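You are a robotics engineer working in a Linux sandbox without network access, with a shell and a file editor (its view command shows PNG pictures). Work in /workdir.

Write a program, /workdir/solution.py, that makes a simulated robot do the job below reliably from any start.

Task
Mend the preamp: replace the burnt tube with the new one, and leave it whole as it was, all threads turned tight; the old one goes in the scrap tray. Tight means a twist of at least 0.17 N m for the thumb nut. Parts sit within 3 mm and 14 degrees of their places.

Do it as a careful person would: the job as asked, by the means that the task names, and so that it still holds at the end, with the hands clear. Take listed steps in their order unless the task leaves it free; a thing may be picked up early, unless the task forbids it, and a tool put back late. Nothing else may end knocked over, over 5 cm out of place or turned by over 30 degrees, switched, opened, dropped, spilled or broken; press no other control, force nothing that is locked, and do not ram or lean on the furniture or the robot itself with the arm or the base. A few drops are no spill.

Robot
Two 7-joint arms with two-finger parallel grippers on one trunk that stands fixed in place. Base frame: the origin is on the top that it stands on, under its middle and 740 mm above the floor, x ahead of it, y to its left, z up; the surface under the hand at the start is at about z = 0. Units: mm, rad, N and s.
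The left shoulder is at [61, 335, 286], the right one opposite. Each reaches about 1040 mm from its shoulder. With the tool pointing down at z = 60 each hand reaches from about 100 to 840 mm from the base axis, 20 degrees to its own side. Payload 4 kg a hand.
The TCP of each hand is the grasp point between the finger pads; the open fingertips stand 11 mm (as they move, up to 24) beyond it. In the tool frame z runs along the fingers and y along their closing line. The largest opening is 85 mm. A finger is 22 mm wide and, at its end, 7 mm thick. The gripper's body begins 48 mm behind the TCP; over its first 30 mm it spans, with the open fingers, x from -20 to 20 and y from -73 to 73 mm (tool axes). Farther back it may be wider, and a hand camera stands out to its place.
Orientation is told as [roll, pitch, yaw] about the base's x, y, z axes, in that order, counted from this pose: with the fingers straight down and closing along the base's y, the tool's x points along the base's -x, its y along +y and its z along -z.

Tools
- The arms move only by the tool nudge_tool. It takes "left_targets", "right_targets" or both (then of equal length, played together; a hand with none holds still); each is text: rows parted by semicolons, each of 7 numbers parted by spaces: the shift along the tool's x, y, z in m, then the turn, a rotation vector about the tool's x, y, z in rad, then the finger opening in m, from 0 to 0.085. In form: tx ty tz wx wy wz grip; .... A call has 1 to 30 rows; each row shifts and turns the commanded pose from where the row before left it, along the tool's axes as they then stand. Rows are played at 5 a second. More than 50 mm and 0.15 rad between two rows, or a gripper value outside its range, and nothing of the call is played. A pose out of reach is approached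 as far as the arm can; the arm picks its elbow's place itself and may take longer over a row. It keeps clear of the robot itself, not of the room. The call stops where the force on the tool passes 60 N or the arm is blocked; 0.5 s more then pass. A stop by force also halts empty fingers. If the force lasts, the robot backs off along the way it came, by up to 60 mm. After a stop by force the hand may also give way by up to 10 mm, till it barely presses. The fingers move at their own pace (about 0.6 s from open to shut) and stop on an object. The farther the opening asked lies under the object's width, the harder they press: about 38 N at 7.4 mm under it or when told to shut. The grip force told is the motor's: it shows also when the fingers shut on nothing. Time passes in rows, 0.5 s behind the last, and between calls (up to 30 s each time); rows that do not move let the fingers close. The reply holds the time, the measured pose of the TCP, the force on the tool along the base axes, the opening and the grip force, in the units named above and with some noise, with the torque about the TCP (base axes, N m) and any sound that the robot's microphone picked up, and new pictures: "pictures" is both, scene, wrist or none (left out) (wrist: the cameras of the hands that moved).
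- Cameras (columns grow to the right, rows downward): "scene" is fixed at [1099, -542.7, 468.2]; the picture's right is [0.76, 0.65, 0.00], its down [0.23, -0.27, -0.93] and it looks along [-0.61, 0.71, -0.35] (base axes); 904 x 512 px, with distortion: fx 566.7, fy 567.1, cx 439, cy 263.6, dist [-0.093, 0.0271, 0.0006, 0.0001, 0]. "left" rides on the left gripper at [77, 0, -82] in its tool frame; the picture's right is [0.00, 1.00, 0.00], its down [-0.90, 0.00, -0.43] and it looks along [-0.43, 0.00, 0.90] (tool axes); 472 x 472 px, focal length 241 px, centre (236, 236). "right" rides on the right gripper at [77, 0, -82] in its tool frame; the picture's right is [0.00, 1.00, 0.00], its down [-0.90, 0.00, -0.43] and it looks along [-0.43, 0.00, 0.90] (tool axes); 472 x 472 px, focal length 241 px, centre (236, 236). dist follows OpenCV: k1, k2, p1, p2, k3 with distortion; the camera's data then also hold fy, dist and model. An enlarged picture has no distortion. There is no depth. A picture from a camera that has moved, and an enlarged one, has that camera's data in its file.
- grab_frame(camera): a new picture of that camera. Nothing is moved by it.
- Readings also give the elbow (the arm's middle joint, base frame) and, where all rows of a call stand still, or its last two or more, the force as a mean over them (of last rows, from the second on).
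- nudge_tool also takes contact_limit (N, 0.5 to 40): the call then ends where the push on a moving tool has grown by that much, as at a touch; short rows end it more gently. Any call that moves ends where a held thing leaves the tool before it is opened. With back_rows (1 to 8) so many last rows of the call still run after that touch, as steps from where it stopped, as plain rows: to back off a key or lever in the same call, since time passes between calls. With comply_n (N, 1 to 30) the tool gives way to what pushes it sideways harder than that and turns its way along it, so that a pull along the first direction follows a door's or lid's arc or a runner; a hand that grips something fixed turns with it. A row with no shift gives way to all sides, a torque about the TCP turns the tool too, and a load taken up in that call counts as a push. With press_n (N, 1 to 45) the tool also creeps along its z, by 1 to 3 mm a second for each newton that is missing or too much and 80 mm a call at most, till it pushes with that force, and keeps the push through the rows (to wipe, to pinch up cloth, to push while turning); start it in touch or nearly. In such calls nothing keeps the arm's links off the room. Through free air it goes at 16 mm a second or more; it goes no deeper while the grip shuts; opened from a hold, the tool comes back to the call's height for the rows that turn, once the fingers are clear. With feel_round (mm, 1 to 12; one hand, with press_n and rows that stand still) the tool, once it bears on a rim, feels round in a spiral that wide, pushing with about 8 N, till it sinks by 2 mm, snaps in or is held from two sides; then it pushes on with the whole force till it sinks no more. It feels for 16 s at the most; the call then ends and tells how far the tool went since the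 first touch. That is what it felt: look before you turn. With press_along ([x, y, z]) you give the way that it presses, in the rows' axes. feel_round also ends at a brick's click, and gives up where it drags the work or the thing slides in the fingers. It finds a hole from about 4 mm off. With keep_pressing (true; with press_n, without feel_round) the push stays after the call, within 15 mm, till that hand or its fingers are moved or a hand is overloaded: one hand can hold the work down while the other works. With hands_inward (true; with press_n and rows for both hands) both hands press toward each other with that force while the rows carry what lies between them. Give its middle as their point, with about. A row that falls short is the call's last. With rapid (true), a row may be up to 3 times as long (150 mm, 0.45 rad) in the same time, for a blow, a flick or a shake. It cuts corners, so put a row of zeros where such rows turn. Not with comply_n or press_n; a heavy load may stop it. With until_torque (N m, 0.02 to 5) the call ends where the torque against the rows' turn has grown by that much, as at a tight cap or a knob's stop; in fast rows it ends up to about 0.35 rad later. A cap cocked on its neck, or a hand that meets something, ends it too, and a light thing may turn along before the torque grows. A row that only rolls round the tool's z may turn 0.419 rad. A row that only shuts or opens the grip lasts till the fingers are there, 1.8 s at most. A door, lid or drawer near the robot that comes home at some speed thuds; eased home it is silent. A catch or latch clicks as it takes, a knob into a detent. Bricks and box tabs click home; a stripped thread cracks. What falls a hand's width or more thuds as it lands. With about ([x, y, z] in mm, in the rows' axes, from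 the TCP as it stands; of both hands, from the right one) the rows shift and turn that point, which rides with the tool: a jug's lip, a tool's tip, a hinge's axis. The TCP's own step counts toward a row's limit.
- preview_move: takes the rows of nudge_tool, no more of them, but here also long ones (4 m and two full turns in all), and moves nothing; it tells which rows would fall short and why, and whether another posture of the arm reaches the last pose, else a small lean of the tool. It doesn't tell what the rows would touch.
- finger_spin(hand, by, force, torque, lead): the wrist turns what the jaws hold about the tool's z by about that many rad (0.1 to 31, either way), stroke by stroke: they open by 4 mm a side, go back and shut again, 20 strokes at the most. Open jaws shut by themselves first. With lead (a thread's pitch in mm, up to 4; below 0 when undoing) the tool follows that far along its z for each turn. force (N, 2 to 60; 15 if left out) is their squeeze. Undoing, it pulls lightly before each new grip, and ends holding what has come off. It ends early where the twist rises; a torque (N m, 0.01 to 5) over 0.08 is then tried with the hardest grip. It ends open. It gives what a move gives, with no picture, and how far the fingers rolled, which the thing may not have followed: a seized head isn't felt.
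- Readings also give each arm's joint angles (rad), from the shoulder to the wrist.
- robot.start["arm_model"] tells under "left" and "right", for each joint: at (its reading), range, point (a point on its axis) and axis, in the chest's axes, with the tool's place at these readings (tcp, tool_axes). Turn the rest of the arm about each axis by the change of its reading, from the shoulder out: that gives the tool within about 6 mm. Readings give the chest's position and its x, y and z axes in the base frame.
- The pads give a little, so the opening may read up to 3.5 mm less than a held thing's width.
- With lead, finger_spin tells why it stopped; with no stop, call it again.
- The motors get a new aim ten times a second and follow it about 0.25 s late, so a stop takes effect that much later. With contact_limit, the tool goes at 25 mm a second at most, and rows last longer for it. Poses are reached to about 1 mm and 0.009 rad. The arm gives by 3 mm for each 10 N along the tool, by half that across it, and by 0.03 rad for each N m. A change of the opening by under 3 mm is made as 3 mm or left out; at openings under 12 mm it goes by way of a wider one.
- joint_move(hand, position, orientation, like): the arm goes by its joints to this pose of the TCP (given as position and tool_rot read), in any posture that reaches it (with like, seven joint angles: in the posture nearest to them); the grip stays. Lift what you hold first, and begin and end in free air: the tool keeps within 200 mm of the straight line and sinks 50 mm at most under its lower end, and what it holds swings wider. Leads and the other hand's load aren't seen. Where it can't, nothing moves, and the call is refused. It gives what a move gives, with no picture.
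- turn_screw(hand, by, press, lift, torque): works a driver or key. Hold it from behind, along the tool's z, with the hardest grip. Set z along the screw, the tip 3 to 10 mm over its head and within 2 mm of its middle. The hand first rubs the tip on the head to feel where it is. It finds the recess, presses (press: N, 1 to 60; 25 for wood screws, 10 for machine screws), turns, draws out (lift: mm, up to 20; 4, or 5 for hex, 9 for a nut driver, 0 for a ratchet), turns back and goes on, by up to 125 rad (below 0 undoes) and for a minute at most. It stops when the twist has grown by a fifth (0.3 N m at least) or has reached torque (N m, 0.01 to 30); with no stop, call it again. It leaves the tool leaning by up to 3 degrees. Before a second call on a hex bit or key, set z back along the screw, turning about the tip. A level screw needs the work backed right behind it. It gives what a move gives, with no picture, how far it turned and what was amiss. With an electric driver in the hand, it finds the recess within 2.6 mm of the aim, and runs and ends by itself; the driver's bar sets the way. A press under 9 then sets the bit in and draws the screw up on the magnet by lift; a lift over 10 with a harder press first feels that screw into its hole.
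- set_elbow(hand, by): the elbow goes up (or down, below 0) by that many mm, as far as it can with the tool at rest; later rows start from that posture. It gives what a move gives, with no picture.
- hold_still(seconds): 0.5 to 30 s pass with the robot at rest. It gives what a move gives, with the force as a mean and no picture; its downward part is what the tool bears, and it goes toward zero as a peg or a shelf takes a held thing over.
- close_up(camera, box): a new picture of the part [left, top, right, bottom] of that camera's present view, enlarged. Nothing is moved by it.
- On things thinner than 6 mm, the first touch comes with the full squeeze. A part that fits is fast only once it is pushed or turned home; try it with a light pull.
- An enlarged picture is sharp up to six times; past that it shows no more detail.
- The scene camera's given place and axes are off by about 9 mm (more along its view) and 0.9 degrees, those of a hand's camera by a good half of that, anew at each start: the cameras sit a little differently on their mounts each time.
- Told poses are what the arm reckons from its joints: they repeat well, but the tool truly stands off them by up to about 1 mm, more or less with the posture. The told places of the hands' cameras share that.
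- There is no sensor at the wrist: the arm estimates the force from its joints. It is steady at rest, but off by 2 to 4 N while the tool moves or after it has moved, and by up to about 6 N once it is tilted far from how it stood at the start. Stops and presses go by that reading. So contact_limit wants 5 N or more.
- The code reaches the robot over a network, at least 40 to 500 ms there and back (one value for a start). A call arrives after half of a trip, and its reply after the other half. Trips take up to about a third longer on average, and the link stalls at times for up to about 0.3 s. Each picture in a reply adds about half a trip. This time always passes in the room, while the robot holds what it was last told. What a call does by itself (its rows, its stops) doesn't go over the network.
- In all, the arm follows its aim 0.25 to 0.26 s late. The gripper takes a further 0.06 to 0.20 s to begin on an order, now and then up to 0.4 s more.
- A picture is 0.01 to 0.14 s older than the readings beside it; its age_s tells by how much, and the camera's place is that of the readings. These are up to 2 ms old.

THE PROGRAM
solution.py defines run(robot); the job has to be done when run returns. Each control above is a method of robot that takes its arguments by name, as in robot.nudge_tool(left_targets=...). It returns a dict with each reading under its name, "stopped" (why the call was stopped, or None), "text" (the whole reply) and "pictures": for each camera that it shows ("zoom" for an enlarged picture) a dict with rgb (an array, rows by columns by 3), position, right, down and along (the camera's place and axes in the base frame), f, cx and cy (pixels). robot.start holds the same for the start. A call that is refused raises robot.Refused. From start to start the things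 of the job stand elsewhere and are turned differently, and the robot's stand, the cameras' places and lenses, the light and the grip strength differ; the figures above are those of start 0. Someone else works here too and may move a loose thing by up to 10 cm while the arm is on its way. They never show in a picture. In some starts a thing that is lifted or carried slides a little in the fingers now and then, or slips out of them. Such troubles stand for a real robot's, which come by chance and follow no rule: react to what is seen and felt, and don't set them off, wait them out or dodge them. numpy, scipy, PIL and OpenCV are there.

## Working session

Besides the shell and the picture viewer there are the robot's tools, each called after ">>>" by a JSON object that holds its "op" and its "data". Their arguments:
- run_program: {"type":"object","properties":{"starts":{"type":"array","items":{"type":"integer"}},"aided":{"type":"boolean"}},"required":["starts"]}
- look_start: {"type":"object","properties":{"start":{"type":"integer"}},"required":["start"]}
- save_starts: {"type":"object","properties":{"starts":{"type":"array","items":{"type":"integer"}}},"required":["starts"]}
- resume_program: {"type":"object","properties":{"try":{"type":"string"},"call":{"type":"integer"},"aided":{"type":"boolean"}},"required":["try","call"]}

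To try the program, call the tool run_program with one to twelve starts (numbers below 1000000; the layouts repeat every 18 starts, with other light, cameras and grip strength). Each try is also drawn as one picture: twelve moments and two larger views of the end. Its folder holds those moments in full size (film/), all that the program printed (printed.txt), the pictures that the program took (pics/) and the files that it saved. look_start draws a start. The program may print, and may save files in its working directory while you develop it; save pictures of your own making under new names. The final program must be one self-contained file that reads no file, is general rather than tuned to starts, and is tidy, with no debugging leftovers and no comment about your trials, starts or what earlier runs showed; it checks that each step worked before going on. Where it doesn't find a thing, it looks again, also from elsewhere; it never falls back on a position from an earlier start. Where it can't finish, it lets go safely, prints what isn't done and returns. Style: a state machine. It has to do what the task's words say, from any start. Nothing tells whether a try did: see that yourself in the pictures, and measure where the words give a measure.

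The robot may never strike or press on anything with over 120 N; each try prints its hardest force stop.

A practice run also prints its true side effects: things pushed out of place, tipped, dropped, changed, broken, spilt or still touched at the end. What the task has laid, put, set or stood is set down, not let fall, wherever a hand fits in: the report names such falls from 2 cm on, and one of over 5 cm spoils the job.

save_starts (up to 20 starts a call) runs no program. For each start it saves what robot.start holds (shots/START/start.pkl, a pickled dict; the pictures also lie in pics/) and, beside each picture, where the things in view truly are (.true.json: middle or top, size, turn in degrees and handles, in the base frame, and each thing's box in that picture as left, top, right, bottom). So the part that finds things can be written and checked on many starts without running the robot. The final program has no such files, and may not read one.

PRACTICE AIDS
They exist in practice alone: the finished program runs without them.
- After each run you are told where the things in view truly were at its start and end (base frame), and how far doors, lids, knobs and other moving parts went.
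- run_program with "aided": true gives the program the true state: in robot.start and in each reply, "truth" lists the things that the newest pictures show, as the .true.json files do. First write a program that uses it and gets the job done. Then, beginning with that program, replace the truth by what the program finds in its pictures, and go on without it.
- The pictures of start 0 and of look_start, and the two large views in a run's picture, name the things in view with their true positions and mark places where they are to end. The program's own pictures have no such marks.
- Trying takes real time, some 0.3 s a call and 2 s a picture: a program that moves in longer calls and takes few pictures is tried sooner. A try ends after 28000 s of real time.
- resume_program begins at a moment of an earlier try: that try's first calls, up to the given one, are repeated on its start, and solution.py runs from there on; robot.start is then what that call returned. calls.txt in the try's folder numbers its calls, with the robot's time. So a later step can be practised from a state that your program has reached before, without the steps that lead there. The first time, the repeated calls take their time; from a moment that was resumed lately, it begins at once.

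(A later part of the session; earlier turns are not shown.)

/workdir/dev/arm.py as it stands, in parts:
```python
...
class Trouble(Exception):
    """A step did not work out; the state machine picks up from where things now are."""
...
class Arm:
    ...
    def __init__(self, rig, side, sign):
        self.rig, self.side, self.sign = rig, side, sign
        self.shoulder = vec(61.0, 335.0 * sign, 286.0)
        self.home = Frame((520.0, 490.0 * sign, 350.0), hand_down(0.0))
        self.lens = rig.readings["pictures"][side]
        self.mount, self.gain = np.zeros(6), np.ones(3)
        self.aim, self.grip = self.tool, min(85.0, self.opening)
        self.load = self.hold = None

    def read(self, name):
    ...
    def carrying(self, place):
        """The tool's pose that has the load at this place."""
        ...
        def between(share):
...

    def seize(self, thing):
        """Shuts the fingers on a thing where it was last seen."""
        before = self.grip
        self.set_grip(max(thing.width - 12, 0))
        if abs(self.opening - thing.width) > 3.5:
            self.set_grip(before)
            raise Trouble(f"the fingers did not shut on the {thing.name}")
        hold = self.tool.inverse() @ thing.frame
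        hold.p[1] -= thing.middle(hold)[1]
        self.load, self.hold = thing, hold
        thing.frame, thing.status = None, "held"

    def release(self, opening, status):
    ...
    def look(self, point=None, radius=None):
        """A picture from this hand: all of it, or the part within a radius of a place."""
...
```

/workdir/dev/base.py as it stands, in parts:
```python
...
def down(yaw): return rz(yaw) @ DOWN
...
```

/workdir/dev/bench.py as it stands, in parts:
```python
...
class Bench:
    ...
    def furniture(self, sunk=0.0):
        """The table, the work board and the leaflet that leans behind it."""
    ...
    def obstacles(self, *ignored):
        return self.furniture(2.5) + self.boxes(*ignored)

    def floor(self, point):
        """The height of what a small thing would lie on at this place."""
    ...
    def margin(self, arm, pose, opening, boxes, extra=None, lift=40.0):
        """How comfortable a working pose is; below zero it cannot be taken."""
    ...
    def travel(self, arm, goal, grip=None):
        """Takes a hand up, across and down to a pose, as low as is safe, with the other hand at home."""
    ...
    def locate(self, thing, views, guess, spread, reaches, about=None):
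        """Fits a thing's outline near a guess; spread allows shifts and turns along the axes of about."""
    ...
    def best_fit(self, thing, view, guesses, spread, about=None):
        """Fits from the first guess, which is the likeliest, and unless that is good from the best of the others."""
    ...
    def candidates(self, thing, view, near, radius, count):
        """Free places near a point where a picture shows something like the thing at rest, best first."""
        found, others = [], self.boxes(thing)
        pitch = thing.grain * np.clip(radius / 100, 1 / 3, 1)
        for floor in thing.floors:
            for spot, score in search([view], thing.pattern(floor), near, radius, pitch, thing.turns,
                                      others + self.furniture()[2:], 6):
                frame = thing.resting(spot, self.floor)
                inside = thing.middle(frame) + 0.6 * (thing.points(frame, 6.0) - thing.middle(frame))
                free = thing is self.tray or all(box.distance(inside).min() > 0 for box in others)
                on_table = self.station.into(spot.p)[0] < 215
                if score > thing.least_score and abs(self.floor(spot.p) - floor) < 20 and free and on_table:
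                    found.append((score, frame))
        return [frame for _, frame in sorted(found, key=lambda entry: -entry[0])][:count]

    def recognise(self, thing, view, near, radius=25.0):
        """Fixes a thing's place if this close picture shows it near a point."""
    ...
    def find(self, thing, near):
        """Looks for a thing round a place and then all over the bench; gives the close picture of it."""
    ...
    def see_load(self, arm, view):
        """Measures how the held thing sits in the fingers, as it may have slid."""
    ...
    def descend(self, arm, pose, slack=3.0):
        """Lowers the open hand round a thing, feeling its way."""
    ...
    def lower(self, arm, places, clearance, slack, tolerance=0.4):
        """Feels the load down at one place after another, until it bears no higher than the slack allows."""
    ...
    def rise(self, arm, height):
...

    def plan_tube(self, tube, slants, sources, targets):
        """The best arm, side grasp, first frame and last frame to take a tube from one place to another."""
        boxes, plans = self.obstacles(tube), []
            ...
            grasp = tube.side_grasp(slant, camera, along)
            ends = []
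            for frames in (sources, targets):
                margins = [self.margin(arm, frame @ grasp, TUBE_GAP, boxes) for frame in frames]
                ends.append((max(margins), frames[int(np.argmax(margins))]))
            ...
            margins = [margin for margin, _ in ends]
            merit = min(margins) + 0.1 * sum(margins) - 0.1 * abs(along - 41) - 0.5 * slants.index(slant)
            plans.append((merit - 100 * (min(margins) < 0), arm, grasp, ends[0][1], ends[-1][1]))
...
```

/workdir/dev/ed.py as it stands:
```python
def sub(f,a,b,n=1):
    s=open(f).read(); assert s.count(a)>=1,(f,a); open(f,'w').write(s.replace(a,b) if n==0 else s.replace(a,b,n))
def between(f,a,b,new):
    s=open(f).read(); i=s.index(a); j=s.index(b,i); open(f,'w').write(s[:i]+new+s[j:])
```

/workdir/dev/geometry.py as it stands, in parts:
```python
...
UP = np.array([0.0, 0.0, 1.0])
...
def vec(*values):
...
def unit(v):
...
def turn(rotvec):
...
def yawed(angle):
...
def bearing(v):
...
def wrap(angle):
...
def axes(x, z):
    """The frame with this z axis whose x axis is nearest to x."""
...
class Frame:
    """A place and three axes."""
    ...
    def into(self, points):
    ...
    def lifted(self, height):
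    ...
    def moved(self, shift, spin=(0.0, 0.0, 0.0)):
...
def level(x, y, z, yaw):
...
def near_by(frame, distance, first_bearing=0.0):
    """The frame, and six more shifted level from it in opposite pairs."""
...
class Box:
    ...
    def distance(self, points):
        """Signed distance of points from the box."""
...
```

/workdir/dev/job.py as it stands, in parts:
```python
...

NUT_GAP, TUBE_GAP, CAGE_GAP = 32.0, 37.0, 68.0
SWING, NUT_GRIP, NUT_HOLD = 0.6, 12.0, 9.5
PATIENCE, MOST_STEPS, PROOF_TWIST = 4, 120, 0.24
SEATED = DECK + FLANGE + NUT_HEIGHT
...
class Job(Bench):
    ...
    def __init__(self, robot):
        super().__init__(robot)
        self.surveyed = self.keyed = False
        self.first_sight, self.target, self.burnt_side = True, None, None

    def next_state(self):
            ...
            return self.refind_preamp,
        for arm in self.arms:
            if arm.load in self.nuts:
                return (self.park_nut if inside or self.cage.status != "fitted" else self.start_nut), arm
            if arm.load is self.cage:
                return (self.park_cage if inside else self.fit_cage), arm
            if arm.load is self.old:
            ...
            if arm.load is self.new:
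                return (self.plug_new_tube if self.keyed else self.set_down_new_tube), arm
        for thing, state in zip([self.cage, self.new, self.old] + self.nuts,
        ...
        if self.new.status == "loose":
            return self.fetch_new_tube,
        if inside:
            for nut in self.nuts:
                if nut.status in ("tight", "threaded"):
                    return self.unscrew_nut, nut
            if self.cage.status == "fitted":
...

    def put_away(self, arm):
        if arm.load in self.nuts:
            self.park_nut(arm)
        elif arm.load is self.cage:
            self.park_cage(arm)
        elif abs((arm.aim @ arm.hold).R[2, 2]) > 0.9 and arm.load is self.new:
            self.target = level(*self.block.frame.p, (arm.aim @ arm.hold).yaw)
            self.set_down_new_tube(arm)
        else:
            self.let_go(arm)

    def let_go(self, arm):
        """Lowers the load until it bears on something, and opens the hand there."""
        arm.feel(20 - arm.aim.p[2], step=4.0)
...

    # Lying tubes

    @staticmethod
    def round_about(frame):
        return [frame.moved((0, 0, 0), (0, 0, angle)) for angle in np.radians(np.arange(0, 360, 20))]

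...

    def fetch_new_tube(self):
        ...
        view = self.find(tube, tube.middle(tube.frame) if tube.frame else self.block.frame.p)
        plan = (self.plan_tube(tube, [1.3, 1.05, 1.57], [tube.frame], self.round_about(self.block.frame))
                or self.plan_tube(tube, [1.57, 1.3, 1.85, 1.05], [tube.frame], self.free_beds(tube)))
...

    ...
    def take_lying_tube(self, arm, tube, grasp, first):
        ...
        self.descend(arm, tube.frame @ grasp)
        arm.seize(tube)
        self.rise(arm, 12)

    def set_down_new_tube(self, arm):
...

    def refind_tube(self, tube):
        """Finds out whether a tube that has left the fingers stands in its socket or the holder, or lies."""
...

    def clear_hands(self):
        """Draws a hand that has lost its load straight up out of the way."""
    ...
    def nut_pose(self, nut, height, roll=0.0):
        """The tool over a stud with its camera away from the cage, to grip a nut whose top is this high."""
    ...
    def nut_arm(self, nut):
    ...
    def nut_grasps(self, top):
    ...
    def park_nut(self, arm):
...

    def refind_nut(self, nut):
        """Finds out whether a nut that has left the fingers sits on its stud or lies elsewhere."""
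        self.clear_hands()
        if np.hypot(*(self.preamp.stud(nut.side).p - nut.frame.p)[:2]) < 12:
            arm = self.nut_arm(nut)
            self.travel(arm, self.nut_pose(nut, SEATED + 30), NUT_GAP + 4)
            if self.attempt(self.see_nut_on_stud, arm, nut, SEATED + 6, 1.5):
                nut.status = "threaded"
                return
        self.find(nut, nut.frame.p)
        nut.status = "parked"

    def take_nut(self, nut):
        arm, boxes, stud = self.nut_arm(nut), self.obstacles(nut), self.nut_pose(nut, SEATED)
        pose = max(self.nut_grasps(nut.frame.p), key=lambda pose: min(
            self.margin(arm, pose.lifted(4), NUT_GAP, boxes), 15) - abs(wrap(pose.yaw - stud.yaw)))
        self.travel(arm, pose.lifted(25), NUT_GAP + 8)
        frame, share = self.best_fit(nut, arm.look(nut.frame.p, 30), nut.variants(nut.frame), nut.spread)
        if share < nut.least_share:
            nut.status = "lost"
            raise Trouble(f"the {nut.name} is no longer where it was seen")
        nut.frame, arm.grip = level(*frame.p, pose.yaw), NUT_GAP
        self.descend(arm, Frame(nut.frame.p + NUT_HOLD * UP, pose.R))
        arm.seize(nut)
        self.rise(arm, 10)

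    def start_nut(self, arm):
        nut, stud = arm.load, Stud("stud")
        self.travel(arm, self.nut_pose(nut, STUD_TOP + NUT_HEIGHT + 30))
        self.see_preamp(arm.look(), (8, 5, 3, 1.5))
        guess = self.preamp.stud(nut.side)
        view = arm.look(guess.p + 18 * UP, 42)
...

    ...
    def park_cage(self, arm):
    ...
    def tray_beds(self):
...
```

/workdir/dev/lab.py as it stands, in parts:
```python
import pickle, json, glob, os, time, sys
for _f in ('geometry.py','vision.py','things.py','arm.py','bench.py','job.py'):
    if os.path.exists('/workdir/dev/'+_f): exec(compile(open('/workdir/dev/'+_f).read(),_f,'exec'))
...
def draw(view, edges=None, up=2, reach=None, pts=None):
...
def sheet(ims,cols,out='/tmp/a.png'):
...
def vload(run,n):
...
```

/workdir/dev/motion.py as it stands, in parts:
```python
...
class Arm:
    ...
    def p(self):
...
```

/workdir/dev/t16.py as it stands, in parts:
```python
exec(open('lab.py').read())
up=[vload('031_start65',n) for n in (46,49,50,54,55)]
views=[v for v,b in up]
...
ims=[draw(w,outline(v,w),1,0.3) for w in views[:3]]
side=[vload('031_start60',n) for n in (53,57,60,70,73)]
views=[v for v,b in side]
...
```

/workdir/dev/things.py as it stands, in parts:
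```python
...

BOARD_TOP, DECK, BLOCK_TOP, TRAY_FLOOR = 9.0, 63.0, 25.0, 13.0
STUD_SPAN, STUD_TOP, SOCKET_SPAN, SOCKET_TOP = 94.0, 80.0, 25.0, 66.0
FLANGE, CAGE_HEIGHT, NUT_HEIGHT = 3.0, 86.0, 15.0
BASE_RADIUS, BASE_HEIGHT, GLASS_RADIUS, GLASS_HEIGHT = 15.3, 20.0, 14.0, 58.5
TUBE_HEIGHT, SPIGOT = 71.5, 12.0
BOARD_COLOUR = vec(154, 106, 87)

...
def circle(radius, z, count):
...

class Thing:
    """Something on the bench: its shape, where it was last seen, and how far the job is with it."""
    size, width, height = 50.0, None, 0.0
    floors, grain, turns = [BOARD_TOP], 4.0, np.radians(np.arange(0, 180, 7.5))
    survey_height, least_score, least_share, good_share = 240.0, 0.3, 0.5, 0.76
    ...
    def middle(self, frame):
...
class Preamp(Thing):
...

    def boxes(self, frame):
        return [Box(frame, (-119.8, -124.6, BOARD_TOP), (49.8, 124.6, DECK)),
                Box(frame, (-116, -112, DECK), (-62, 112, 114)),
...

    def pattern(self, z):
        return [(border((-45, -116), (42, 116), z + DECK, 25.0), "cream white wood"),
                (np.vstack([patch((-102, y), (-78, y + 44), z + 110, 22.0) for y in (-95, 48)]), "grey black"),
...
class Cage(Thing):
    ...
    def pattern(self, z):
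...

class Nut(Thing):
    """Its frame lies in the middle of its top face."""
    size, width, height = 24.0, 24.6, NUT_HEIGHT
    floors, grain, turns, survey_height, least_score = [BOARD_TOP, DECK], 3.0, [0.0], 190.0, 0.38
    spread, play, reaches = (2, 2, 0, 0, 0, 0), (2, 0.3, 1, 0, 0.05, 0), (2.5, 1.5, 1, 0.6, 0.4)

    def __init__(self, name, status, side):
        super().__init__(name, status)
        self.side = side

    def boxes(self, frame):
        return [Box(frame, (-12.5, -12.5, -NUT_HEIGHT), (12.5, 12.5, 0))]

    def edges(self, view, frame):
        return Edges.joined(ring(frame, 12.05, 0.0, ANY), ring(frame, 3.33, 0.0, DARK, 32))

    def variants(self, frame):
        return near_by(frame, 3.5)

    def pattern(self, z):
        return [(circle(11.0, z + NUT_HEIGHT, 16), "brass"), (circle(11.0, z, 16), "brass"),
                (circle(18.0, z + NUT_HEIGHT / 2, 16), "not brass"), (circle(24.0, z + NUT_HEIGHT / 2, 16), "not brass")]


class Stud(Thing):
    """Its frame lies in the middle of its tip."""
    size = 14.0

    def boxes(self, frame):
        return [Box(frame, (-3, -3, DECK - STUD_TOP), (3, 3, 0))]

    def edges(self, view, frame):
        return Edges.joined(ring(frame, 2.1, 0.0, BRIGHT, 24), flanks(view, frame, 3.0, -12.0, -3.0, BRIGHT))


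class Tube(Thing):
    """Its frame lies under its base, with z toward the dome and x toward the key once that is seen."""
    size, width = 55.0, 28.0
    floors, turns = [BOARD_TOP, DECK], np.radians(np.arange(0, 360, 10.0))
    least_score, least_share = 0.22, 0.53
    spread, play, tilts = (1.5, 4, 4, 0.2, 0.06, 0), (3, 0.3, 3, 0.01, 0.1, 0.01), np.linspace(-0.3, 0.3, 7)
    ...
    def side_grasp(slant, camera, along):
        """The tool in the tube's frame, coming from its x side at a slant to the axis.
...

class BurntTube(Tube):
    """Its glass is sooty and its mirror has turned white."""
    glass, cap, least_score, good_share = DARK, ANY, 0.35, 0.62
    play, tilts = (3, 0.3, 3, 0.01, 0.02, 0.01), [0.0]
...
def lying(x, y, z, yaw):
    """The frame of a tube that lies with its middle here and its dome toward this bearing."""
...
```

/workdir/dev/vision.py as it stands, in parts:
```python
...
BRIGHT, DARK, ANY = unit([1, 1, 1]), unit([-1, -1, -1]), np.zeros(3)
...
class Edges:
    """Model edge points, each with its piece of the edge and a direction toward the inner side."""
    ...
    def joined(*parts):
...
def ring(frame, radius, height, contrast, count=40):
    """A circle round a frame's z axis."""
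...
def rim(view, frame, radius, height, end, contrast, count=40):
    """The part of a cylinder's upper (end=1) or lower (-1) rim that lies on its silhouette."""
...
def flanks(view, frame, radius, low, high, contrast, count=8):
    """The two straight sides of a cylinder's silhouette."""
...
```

View /tmp/a.png

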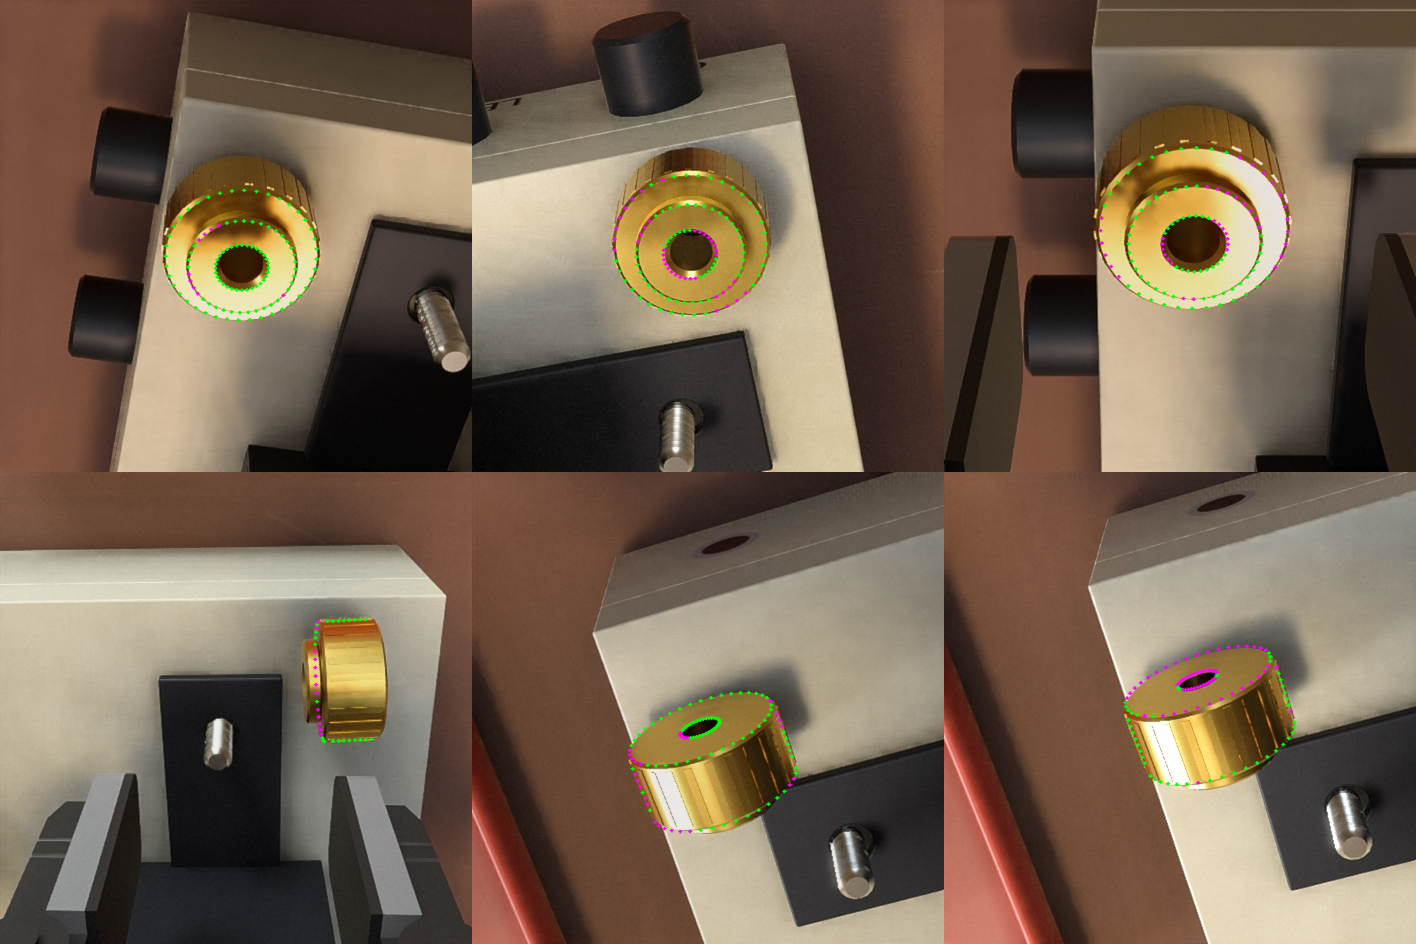

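```bash
cd /workdir/dev && cp -r /workdir/dev /tmp/dev_bak_031 && python3 - <<'E'
from ed import *
# things
sub('things.py','''class Thing:
    """Something on the bench: its shape, where it was last seen, and how far the job is with it."""
    size, width, height = 50.0, None, 0.0
''','''def side_grasp(slant, camera, depth, along):
    """The tool in a round thing's frame, coming from its x side at a slant to the axis.

    The camera stands toward the thing's top (1) or foot (-1). The fingertips end this deep
    beyond the axis, short of the far side, so the thing can be laid down.
    """
    sine, cosine = math.sin(slant), math.cos(slant)
    return Frame((23.5 * sine + 11 * abs(cosine) - depth, 0, along),
                 axes(camera * vec(-cosine, 0, sine), vec(-sine, 0, -cosine)))


class Thing:
    """Something on the bench: its shape, where it was last seen, and how far the job is with it."""
    size, width, gap, height = 50.0, None, None, 0.0
''')
sub('things.py','BOARD_TOP, DECK, BLOCK_TOP, TRAY_FLOOR = 9.0, 63.0, 25.0, 13.0','BOARD_TOP, DECK, BLOCK_TOP = 9.0, 63.0, 25.0')
sub('things.py','BOARD_COLOUR =','NUT_GAP, TUBE_GAP, CAGE_GAP = 32.0, 37.0, 68.0\nBOARD_COLOUR =')
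sub('job.py','NUT_GAP, TUBE_GAP, CAGE_GAP = 32.0, 37.0, 68.0\n','')
between('things.py','class Nut(Thing):','    def pattern(self, z):\n        return [(circle(11.0','''class Nut(Thing):
    """Its frame lies in the middle of its top face; the other face has a collar."""
    size, width, gap, height = 24.0, 24.6, NUT_GAP + 3, NUT_HEIGHT
    floors, grain, turns, survey_height = [BOARD_TOP, DECK], 3.0, [0.0], 190.0
    least_score, good_share, reaches = 0.38, 0.9, (2.5, 1.5, 1, 0.6, 0.4)
    spread, play = (4, 4, 4, 0.15, 0.15, 0), (2, 0.3, 1, 0, 0.05, 0)

    def __init__(self, name, status, side):
        super().__init__(name, status)
        self.side = side

    def boxes(self, frame):
        return [Box(frame, (-12.5, -12.5, -NUT_HEIGHT), (12.5, 12.5, 0))]

    def edges(self, view, frame):
        eye = unit(frame.into(view.eye) + 6 * UP)[2]
        top = Edges.joined(ring(frame, 12.05, 0.0, ANY), ring(frame, 3.33, 0.0, DARK, 32))
        if self.status not in ("lost", "loose") and frame.R[2, 2] > 0.9:
            return top
        foot = Edges.joined(ring(frame, 12.05, -12.0, ANY), ring(frame, 8.4, -NUT_HEIGHT, ANY),
                            ring(frame, 4.1, -NUT_HEIGHT, ANY, 24))
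        rims = [rim(view, frame, 12.4, -0.3, 1, ANY), rim(view, frame, 12.4, -11.7, -1, ANY),
                rim(view, frame, 8.4, -NUT_HEIGHT, -1, ANY)]
        for part, seen in zip([top, foot] + rims, (eye > 0.2, eye < -0.2, eye <= 0.2, eye >= -0.2, abs(eye) < 0.2)):
            part.seen &= seen
        return Edges.joined(top, foot, *rims, flanks(view, frame, 12.45, -11.5, -0.5, ANY, 6))

    @staticmethod
    def tipped(foot, tilt, yaw):
        """Its frame when it rests on a place with its axis tilted from upright toward a bearing."""
        R = yawed(yaw + math.pi) @ turn((0, -tilt, 0))
        return Frame(foot + (12.5 * math.sin(tilt) + 7.5 * abs(math.cos(tilt))) * UP + 7.5 * R[:, 2], R)

    def variants(self, frame):
        poses = [(0, 0), (math.pi, 0), *itertools.product((0.7, 1.57, 2.4), np.radians(np.arange(0, 360, 30)))]
        return [self.tipped(foot.p, *pose) for pose in poses for foot in near_by(frame.lifted(-NUT_HEIGHT), 3.5)]

    def grasps(self, slants):
        """Side grasps, with their drawbacks, whose fingertips keep short of the farther face."""
        for slant, camera in itertools.product(slants, (1, -1)):
            clear = 23.5 * abs(math.cos(slant)) + 11 * math.sin(slant) + 1
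            along = clear - NUT_HEIGHT if slant < 1.6 else -clear
            yield 0.5 * slants.index(slant), side_grasp(slant, camera, 11.4, along)

''')
sub('things.py','''    size, width = 55.0, 28.0''','''    size, width, gap = 55.0, 28.0, TUBE_GAP''')
between('things.py','    @staticmethod\n    def side_grasp(slant, camera, along):','\n\nclass BurntTube','''    def grasps(self, slants):
        """Side grasps with their drawbacks; the pads bear best on the middle of the glass."""
        for slant, camera, along in itertools.product(slants, (1, -1), (40, 46, 34, 52, 27, 20, 14, 8)):
            grasp = side_grasp(slant, camera, 12.5, along)
            grasp.p[2] += grasp.p[0] / math.tan(slant)
            yield 0.1 * abs(along - 41) + 0.5 * slants.index(slant), grasp
''')
# arm
sub('arm.py','self.load = self.hold = None','self.load = self.hold = self.target = None')
sub('arm.py','''    def seize(self, thing):
        """Shuts the fingers on a thing where it was last seen."""''','''    def seize(self, thing, target=None):
        """Shuts the fingers on a thing where it was last seen; with a target it is only to be set down there."""''')
sub('arm.py','self.load, self.hold = thing, hold','self.load, self.hold, self.target = thing, hold, target')
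# bench
sub('bench.py','''        return self.furniture(2.5) + self.boxes(*ignored)
''','''        studs = [Stud.boxes(self.preamp.stud(side))[0] for side in (-1, 1) if self.preamp.frame]
        return self.furniture(2.5) + self.boxes(*ignored) + studs
''')
sub('things.py','''    def boxes(self, frame):
        return [Box(frame, (-3, -3, DECK''','''    @staticmethod
    def boxes(frame):
        return [Box(frame, (-3, -3, DECK''')
sub('bench.py','all(box.distance(inside).min() > 0 for box in others)','all(box.distance(inside).min() > -1 for box in others)')
between('bench.py','    def plan_tube(self','            ends = []','''    def plan_carry(self, thing, slants, sources, targets):
        """The best arm, side grasp, first frame and last frame to take a thing from one place to another."""
        boxes, plans = self.obstacles(thing), []
        for arm, (drawback, grasp) in itertools.product(self.arms, thing.grasps(slants)):
''')
sub('bench.py','margins = [self.margin(arm, frame @ grasp, TUBE_GAP, boxes) for frame in frames]','margins = [self.margin(arm, (frame @ grasp).lifted(1), thing.gap, boxes) for frame in frames]')
sub('bench.py','0.1 * sum(margins) - 0.1 * abs(along - 41) - 0.5 * slants.index(slant)','0.1 * sum(margins) - drawback')
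# job
sub('job.py','plan_tube','plan_carry',0)
sub('job.py','''        self.surveyed = self.keyed = False
        self.first_sight, self.target, self.burnt_side = True, None, None''','''        self.surveyed, self.first_sight, self.burnt_side = False, True, None''')
sub('job.py','''        for arm in self.arms:
            if arm.load in self.nuts:
                return (self.park''','''        for arm in self.arms:
            if arm.load and arm.target:
                return self.set_down, arm
            if arm.load in self.nuts:
                return (self.park''')
sub('job.py','return (self.plug_new_tube if self.keyed else self.set_down_new_tube), arm','return self.plug_new_tube, arm')
sub('job.py','''            return self.fetch_new_tube,
''','''            return self.fetch_new_tube,
        for nut in self.nuts:
            if nut.status == "loose":
                return self.fetch_nut, nut
''')
between('job.py','    def put_away(self, arm):','    def let_go','''    def put_away(self, arm):
        if arm.load is self.new and not arm.target:
            arm.target = level(*self.block.frame.p, (arm.aim @ arm.hold).yaw)
        if arm.target:
            self.set_down(arm)
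        elif arm.load in self.nuts:
            self.park_nut(arm)
        elif arm.load is self.cage:
            self.park_cage(arm)
        else:
            self.let_go(arm)

''')
between('job.py','    # Lying tubes','    def refind_tube','''    # Things that lie about

    @staticmethod
    def round_about(frame):
        return [frame.moved((0, 0, 0), (0, 0, angle)) for angle in np.radians(np.arange(0, 360, 20))]

    def free_spots(self, thing):
        """Places on the board with room all round them for a thing, the nearest to it first."""
        spots = [self.station(u, v, BOARD_TOP) for u, v in
                 ((110, -190), (-95, -195), (115, -90), (115, 20), (115, 130), (125, 200), (-115, 190))]
        free = [spot for spot in spots if min(box.distance(spot) for box in self.boxes(thing)) > thing.size / 2 + 28]
        return sorted(free or spots, key=lambda spot: np.linalg.norm(spot - thing.frame.p))

    def fetch_new_tube(self):
        """Picks up the lying tube so as to stand it in the holder, or failing that to lay it more handily."""
        tube = self.new
        view = self.find(tube, tube.middle(tube.frame) if tube.frame else self.block.frame.p)
        beds = [lying(*(spot + BASE_RADIUS * UP), self.station.yaw + k * math.pi / 2)
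                for spot in self.free_spots(tube) for k in range(4)]
        plan = (self.plan_carry(tube, [1.3, 1.05, 1.57], [tube.frame], self.round_about(self.block.frame))
                or self.plan_carry(tube, [1.57, 1.3, 1.85, 1.05], [tube.frame], beds))
        self.pick_up(tube, plan, view)

    def fetch_old_tube(self):
        tube = self.old
        view = self.find(tube, tube.middle(tube.frame))
        arm = self.pick_up(tube, self.plan_carry(tube, [1.57, 1.3, 1.85, 1.05], [tube.frame], self.tray_beds()), view)
        arm.target = None

    def fetch_nut(self, nut):
        """Picks up a stray nut so as to set it down upright, or else a quarter turn nearer to that."""
        view = self.find(nut, nut.middle(nut.frame))
        sources, boxes = self.round_about(nut.frame), self.obstacles(nut)
        upright, sideways, inverted = ([nut.tipped(spot, tilt, yaw) for spot in self.free_spots(nut)[:2]
                                        for yaw in np.radians(np.arange(0, 360, 30))] for tilt in (0, 1.57, math.pi))

        def handiness(bed):
            return max(self.margin(arm, (bed @ grasp).lifted(1), nut.gap, boxes)
                       for arm in self.arms for _, grasp in nut.grasps([0.95, 0.6]))

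        plan = (self.plan_carry(nut, [0.0, 0.95, 0.6], sources, upright)
                or self.plan_carry(nut, [2.2, 2.55, 1.57, 1.2, 1.9], sources, sorted(sideways, key=handiness)[-14:])
                or self.plan_carry(nut, [math.pi], sources, inverted))
        self.pick_up(nut, plan, view)

    def pick_up(self, thing, plan, first_view):
        if plan is None:
            raise Trouble(f"the fingers find no room round the {thing.name}")
        arm, grasp, source, target = plan
        self.travel(arm, (source @ grasp).lifted(40), thing.gap + 10)
        view = arm.look(thing.middle(source), thing.size + 5)
        frame, share = self.locate(thing, [view], source, thing.spread, thing.reaches)
        if share < 0.42 or np.linalg.norm(thing.middle(frame) - thing.middle(source)) > 7:
            raise Trouble(f"the {thing.name} is no longer where it was seen")
        both, share = self.locate(thing, [first_view, view], frame, (4, 4, 4, 0.1, 0.1, 0), thing.reaches[2:])
        thing.frame, arm.grip = both if share > 0.42 else frame, thing.gap
        self.descend(arm, thing.frame @ grasp)
        arm.seize(thing, target)
        self.rise(arm, 16)
        return arm

    def set_down(self, arm):
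        thing, target = arm.load, arm.target
        standing = thing is self.new and target.R[2, 2] > 0.5
        self.travel(arm, arm.carrying(target).lifted(30))
        self.see_load(arm, arm.look(thing.middle(arm.tool @ arm.hold), thing.size + 10))
        self.lower(arm, near_by(target, 5.0, arm.aim.yaw), 18 if standing else 8, 6.0, 0.8)
        arm.release(thing.gap + 5, "standing" if standing else "loose" if thing is self.new else "lost")
        self.rise(arm, 70)

''')
sub('job.py','''        arm.seize(tube)
        self.keyed = True
''','''        arm.seize(tube)
''')
between('job.py','    def refind_nut(self, nut):','    def start_nut','''    def refind_nut(self, nut):
        """Finds out whether a nut that has left the fingers sits on its stud, stands upright or lies astray."""
        self.clear_hands()
        self.find(nut, nut.frame.p)
        top, tilt = nut.frame.p, math.acos(min(nut.frame.R[2, 2], 1))
        standing = self.floor(top) + NUT_HEIGHT
        if tilt < 0.2 and np.hypot(*(self.preamp.stud(nut.side).p - top)[:2]) < 3 and top[2] > SEATED:
            nut.frame, nut.status = level(*top, 0), "threaded"
        elif tilt < 0.14 and abs(top[2] - standing) < 4:
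            nut.frame, nut.status = level(*top[:2], standing, 0), "parked"
        else:
            nut.status = "loose"

    def take_nut(self, nut):
        arm, boxes, stud = self.nut_arm(nut), self.obstacles(nut), self.nut_pose(nut, SEATED)
        pose = max(self.nut_grasps(nut.frame.p), key=lambda pose: min(
            self.margin(arm, pose.lifted(4), NUT_GAP, boxes), 15) - abs(wrap(pose.yaw - stud.yaw)))
        try:
            self.travel(arm, pose.lifted(25), NUT_GAP + 8)
            frame, share = self.best_fit(nut, arm.look(nut.frame.p, 30), near_by(nut.frame, 3.5), (2, 2, 0, 0, 0, 0))
            if share < 0.65:
                raise Trouble(f"the {nut.name} is no longer as it was seen")
            nut.frame, arm.grip = level(*frame.p, pose.yaw), NUT_GAP
            self.descend(arm, Frame(nut.frame.p + NUT_HOLD * UP, pose.R))
        except Trouble:
            nut.status = "loose"
            raise
        arm.seize(nut)
        self.rise(arm, 10)

''')
E
grep -n "keyed\|self.target" job.py; cat > t17.py <<'E'
exec(open('lab.py').read())
ims=[]
for run,n,side in [('031_start65',n,0) for n in (46,49,50,54,43,44)]+[('031_start60',n,1) for n in (53,57,60,70,73,82,84,52)]+[('031_start60',51,0),('031_start65',59,0)]:
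    v,b=vload(run,n); nut=b.nuts[side]; nut.status='lost'; nut.frame=None
    near={'031_start65':vec(555,-3,70),'031_start60':vec(585,168,70)}[run]
    if n in(51,59): near=b.preamp.stud(nut.side).p
    t=time.time(); ok=b.recognise(nut,v,near)
    if ok:
        fr,s=b.locate(nut,[v],nut.frame,nut.spread,(0.4,))
        print(run,n,nut.middle(nut.frame),'tilt %.0f'%math.degrees(math.acos(nut.frame.R[2,2])),'%.0f'%math.degrees(bearing(nut.frame.R[:,2])),'%.2f'%s,'%.1fs'%(time.time()-t))
    else: print(run,n,'no',len(b.candidates(nut,v,near,25,1)))
    ims.append(cv2.resize(draw(v,nut.edges(v,nut.frame) if ok else None,1,0.4),None,fx=.7,fy=.7,interpolation=cv2.INTER_AREA))
sheet(ims,4)
E
python3 t17.py
```

```text
576:            keyed = tube.keyed(views[-1], frame)
577:            tube.frame = keyed or frame
578:            if keyed:
603:        keyed = tube.keyed(view, view.tool @ arm.hold)
604:        if keyed:
605:            arm.hold = view.tool.inverse() @ keyed
031_start65 46 no 1
031_start65 49 [555.5   -1.59  70.92] tilt 177 -116 0.72 3.1s
031_start65 50 [555.3   -1.85  70.79] tilt 179 -22 0.99 3.1s
031_start65 54 [555.31  -1.29  71.27] tilt 180 34 0.91 3.1s
031_start65 43 [561.08  -9.27  78.83] tilt 33 -50 0.46 3.2s
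031_start65 44 [555.53  -1.79  70.6 ] tilt 179 -42 0.94 3.2s
031_start60 53 no 1
031_start60 57 [584.38 169.39  75.15] tilt 92 -179 0.58 2.8s
031_start60 60 [583.56 169.56  73.68] tilt 92 -179 0.57 2.9s
031_start60 70 [582.66 168.99  76.77] tilt 140 22 0.55 3.1s
031_start60 73 [583.55 169.76  72.75] tilt 92 -179 0.59 3.1s
031_start60 82 [583.67 169.8   73.46] tilt 92 -179 0.62 3.0s
031_start60 84 [582.45 169.16  76.38] tilt 140 23 0.54 3.0s
031_start60 52 [589.86 167.8   70.44] tilt 1 -149 0.89 3.2s
031_start60 51 [555.67 -35.3   73.84] tilt 0 70 0.80 3.0s
031_start65 59 [521.73 -20.5   73.73] tilt 180 -28 0.91 2.9s
```

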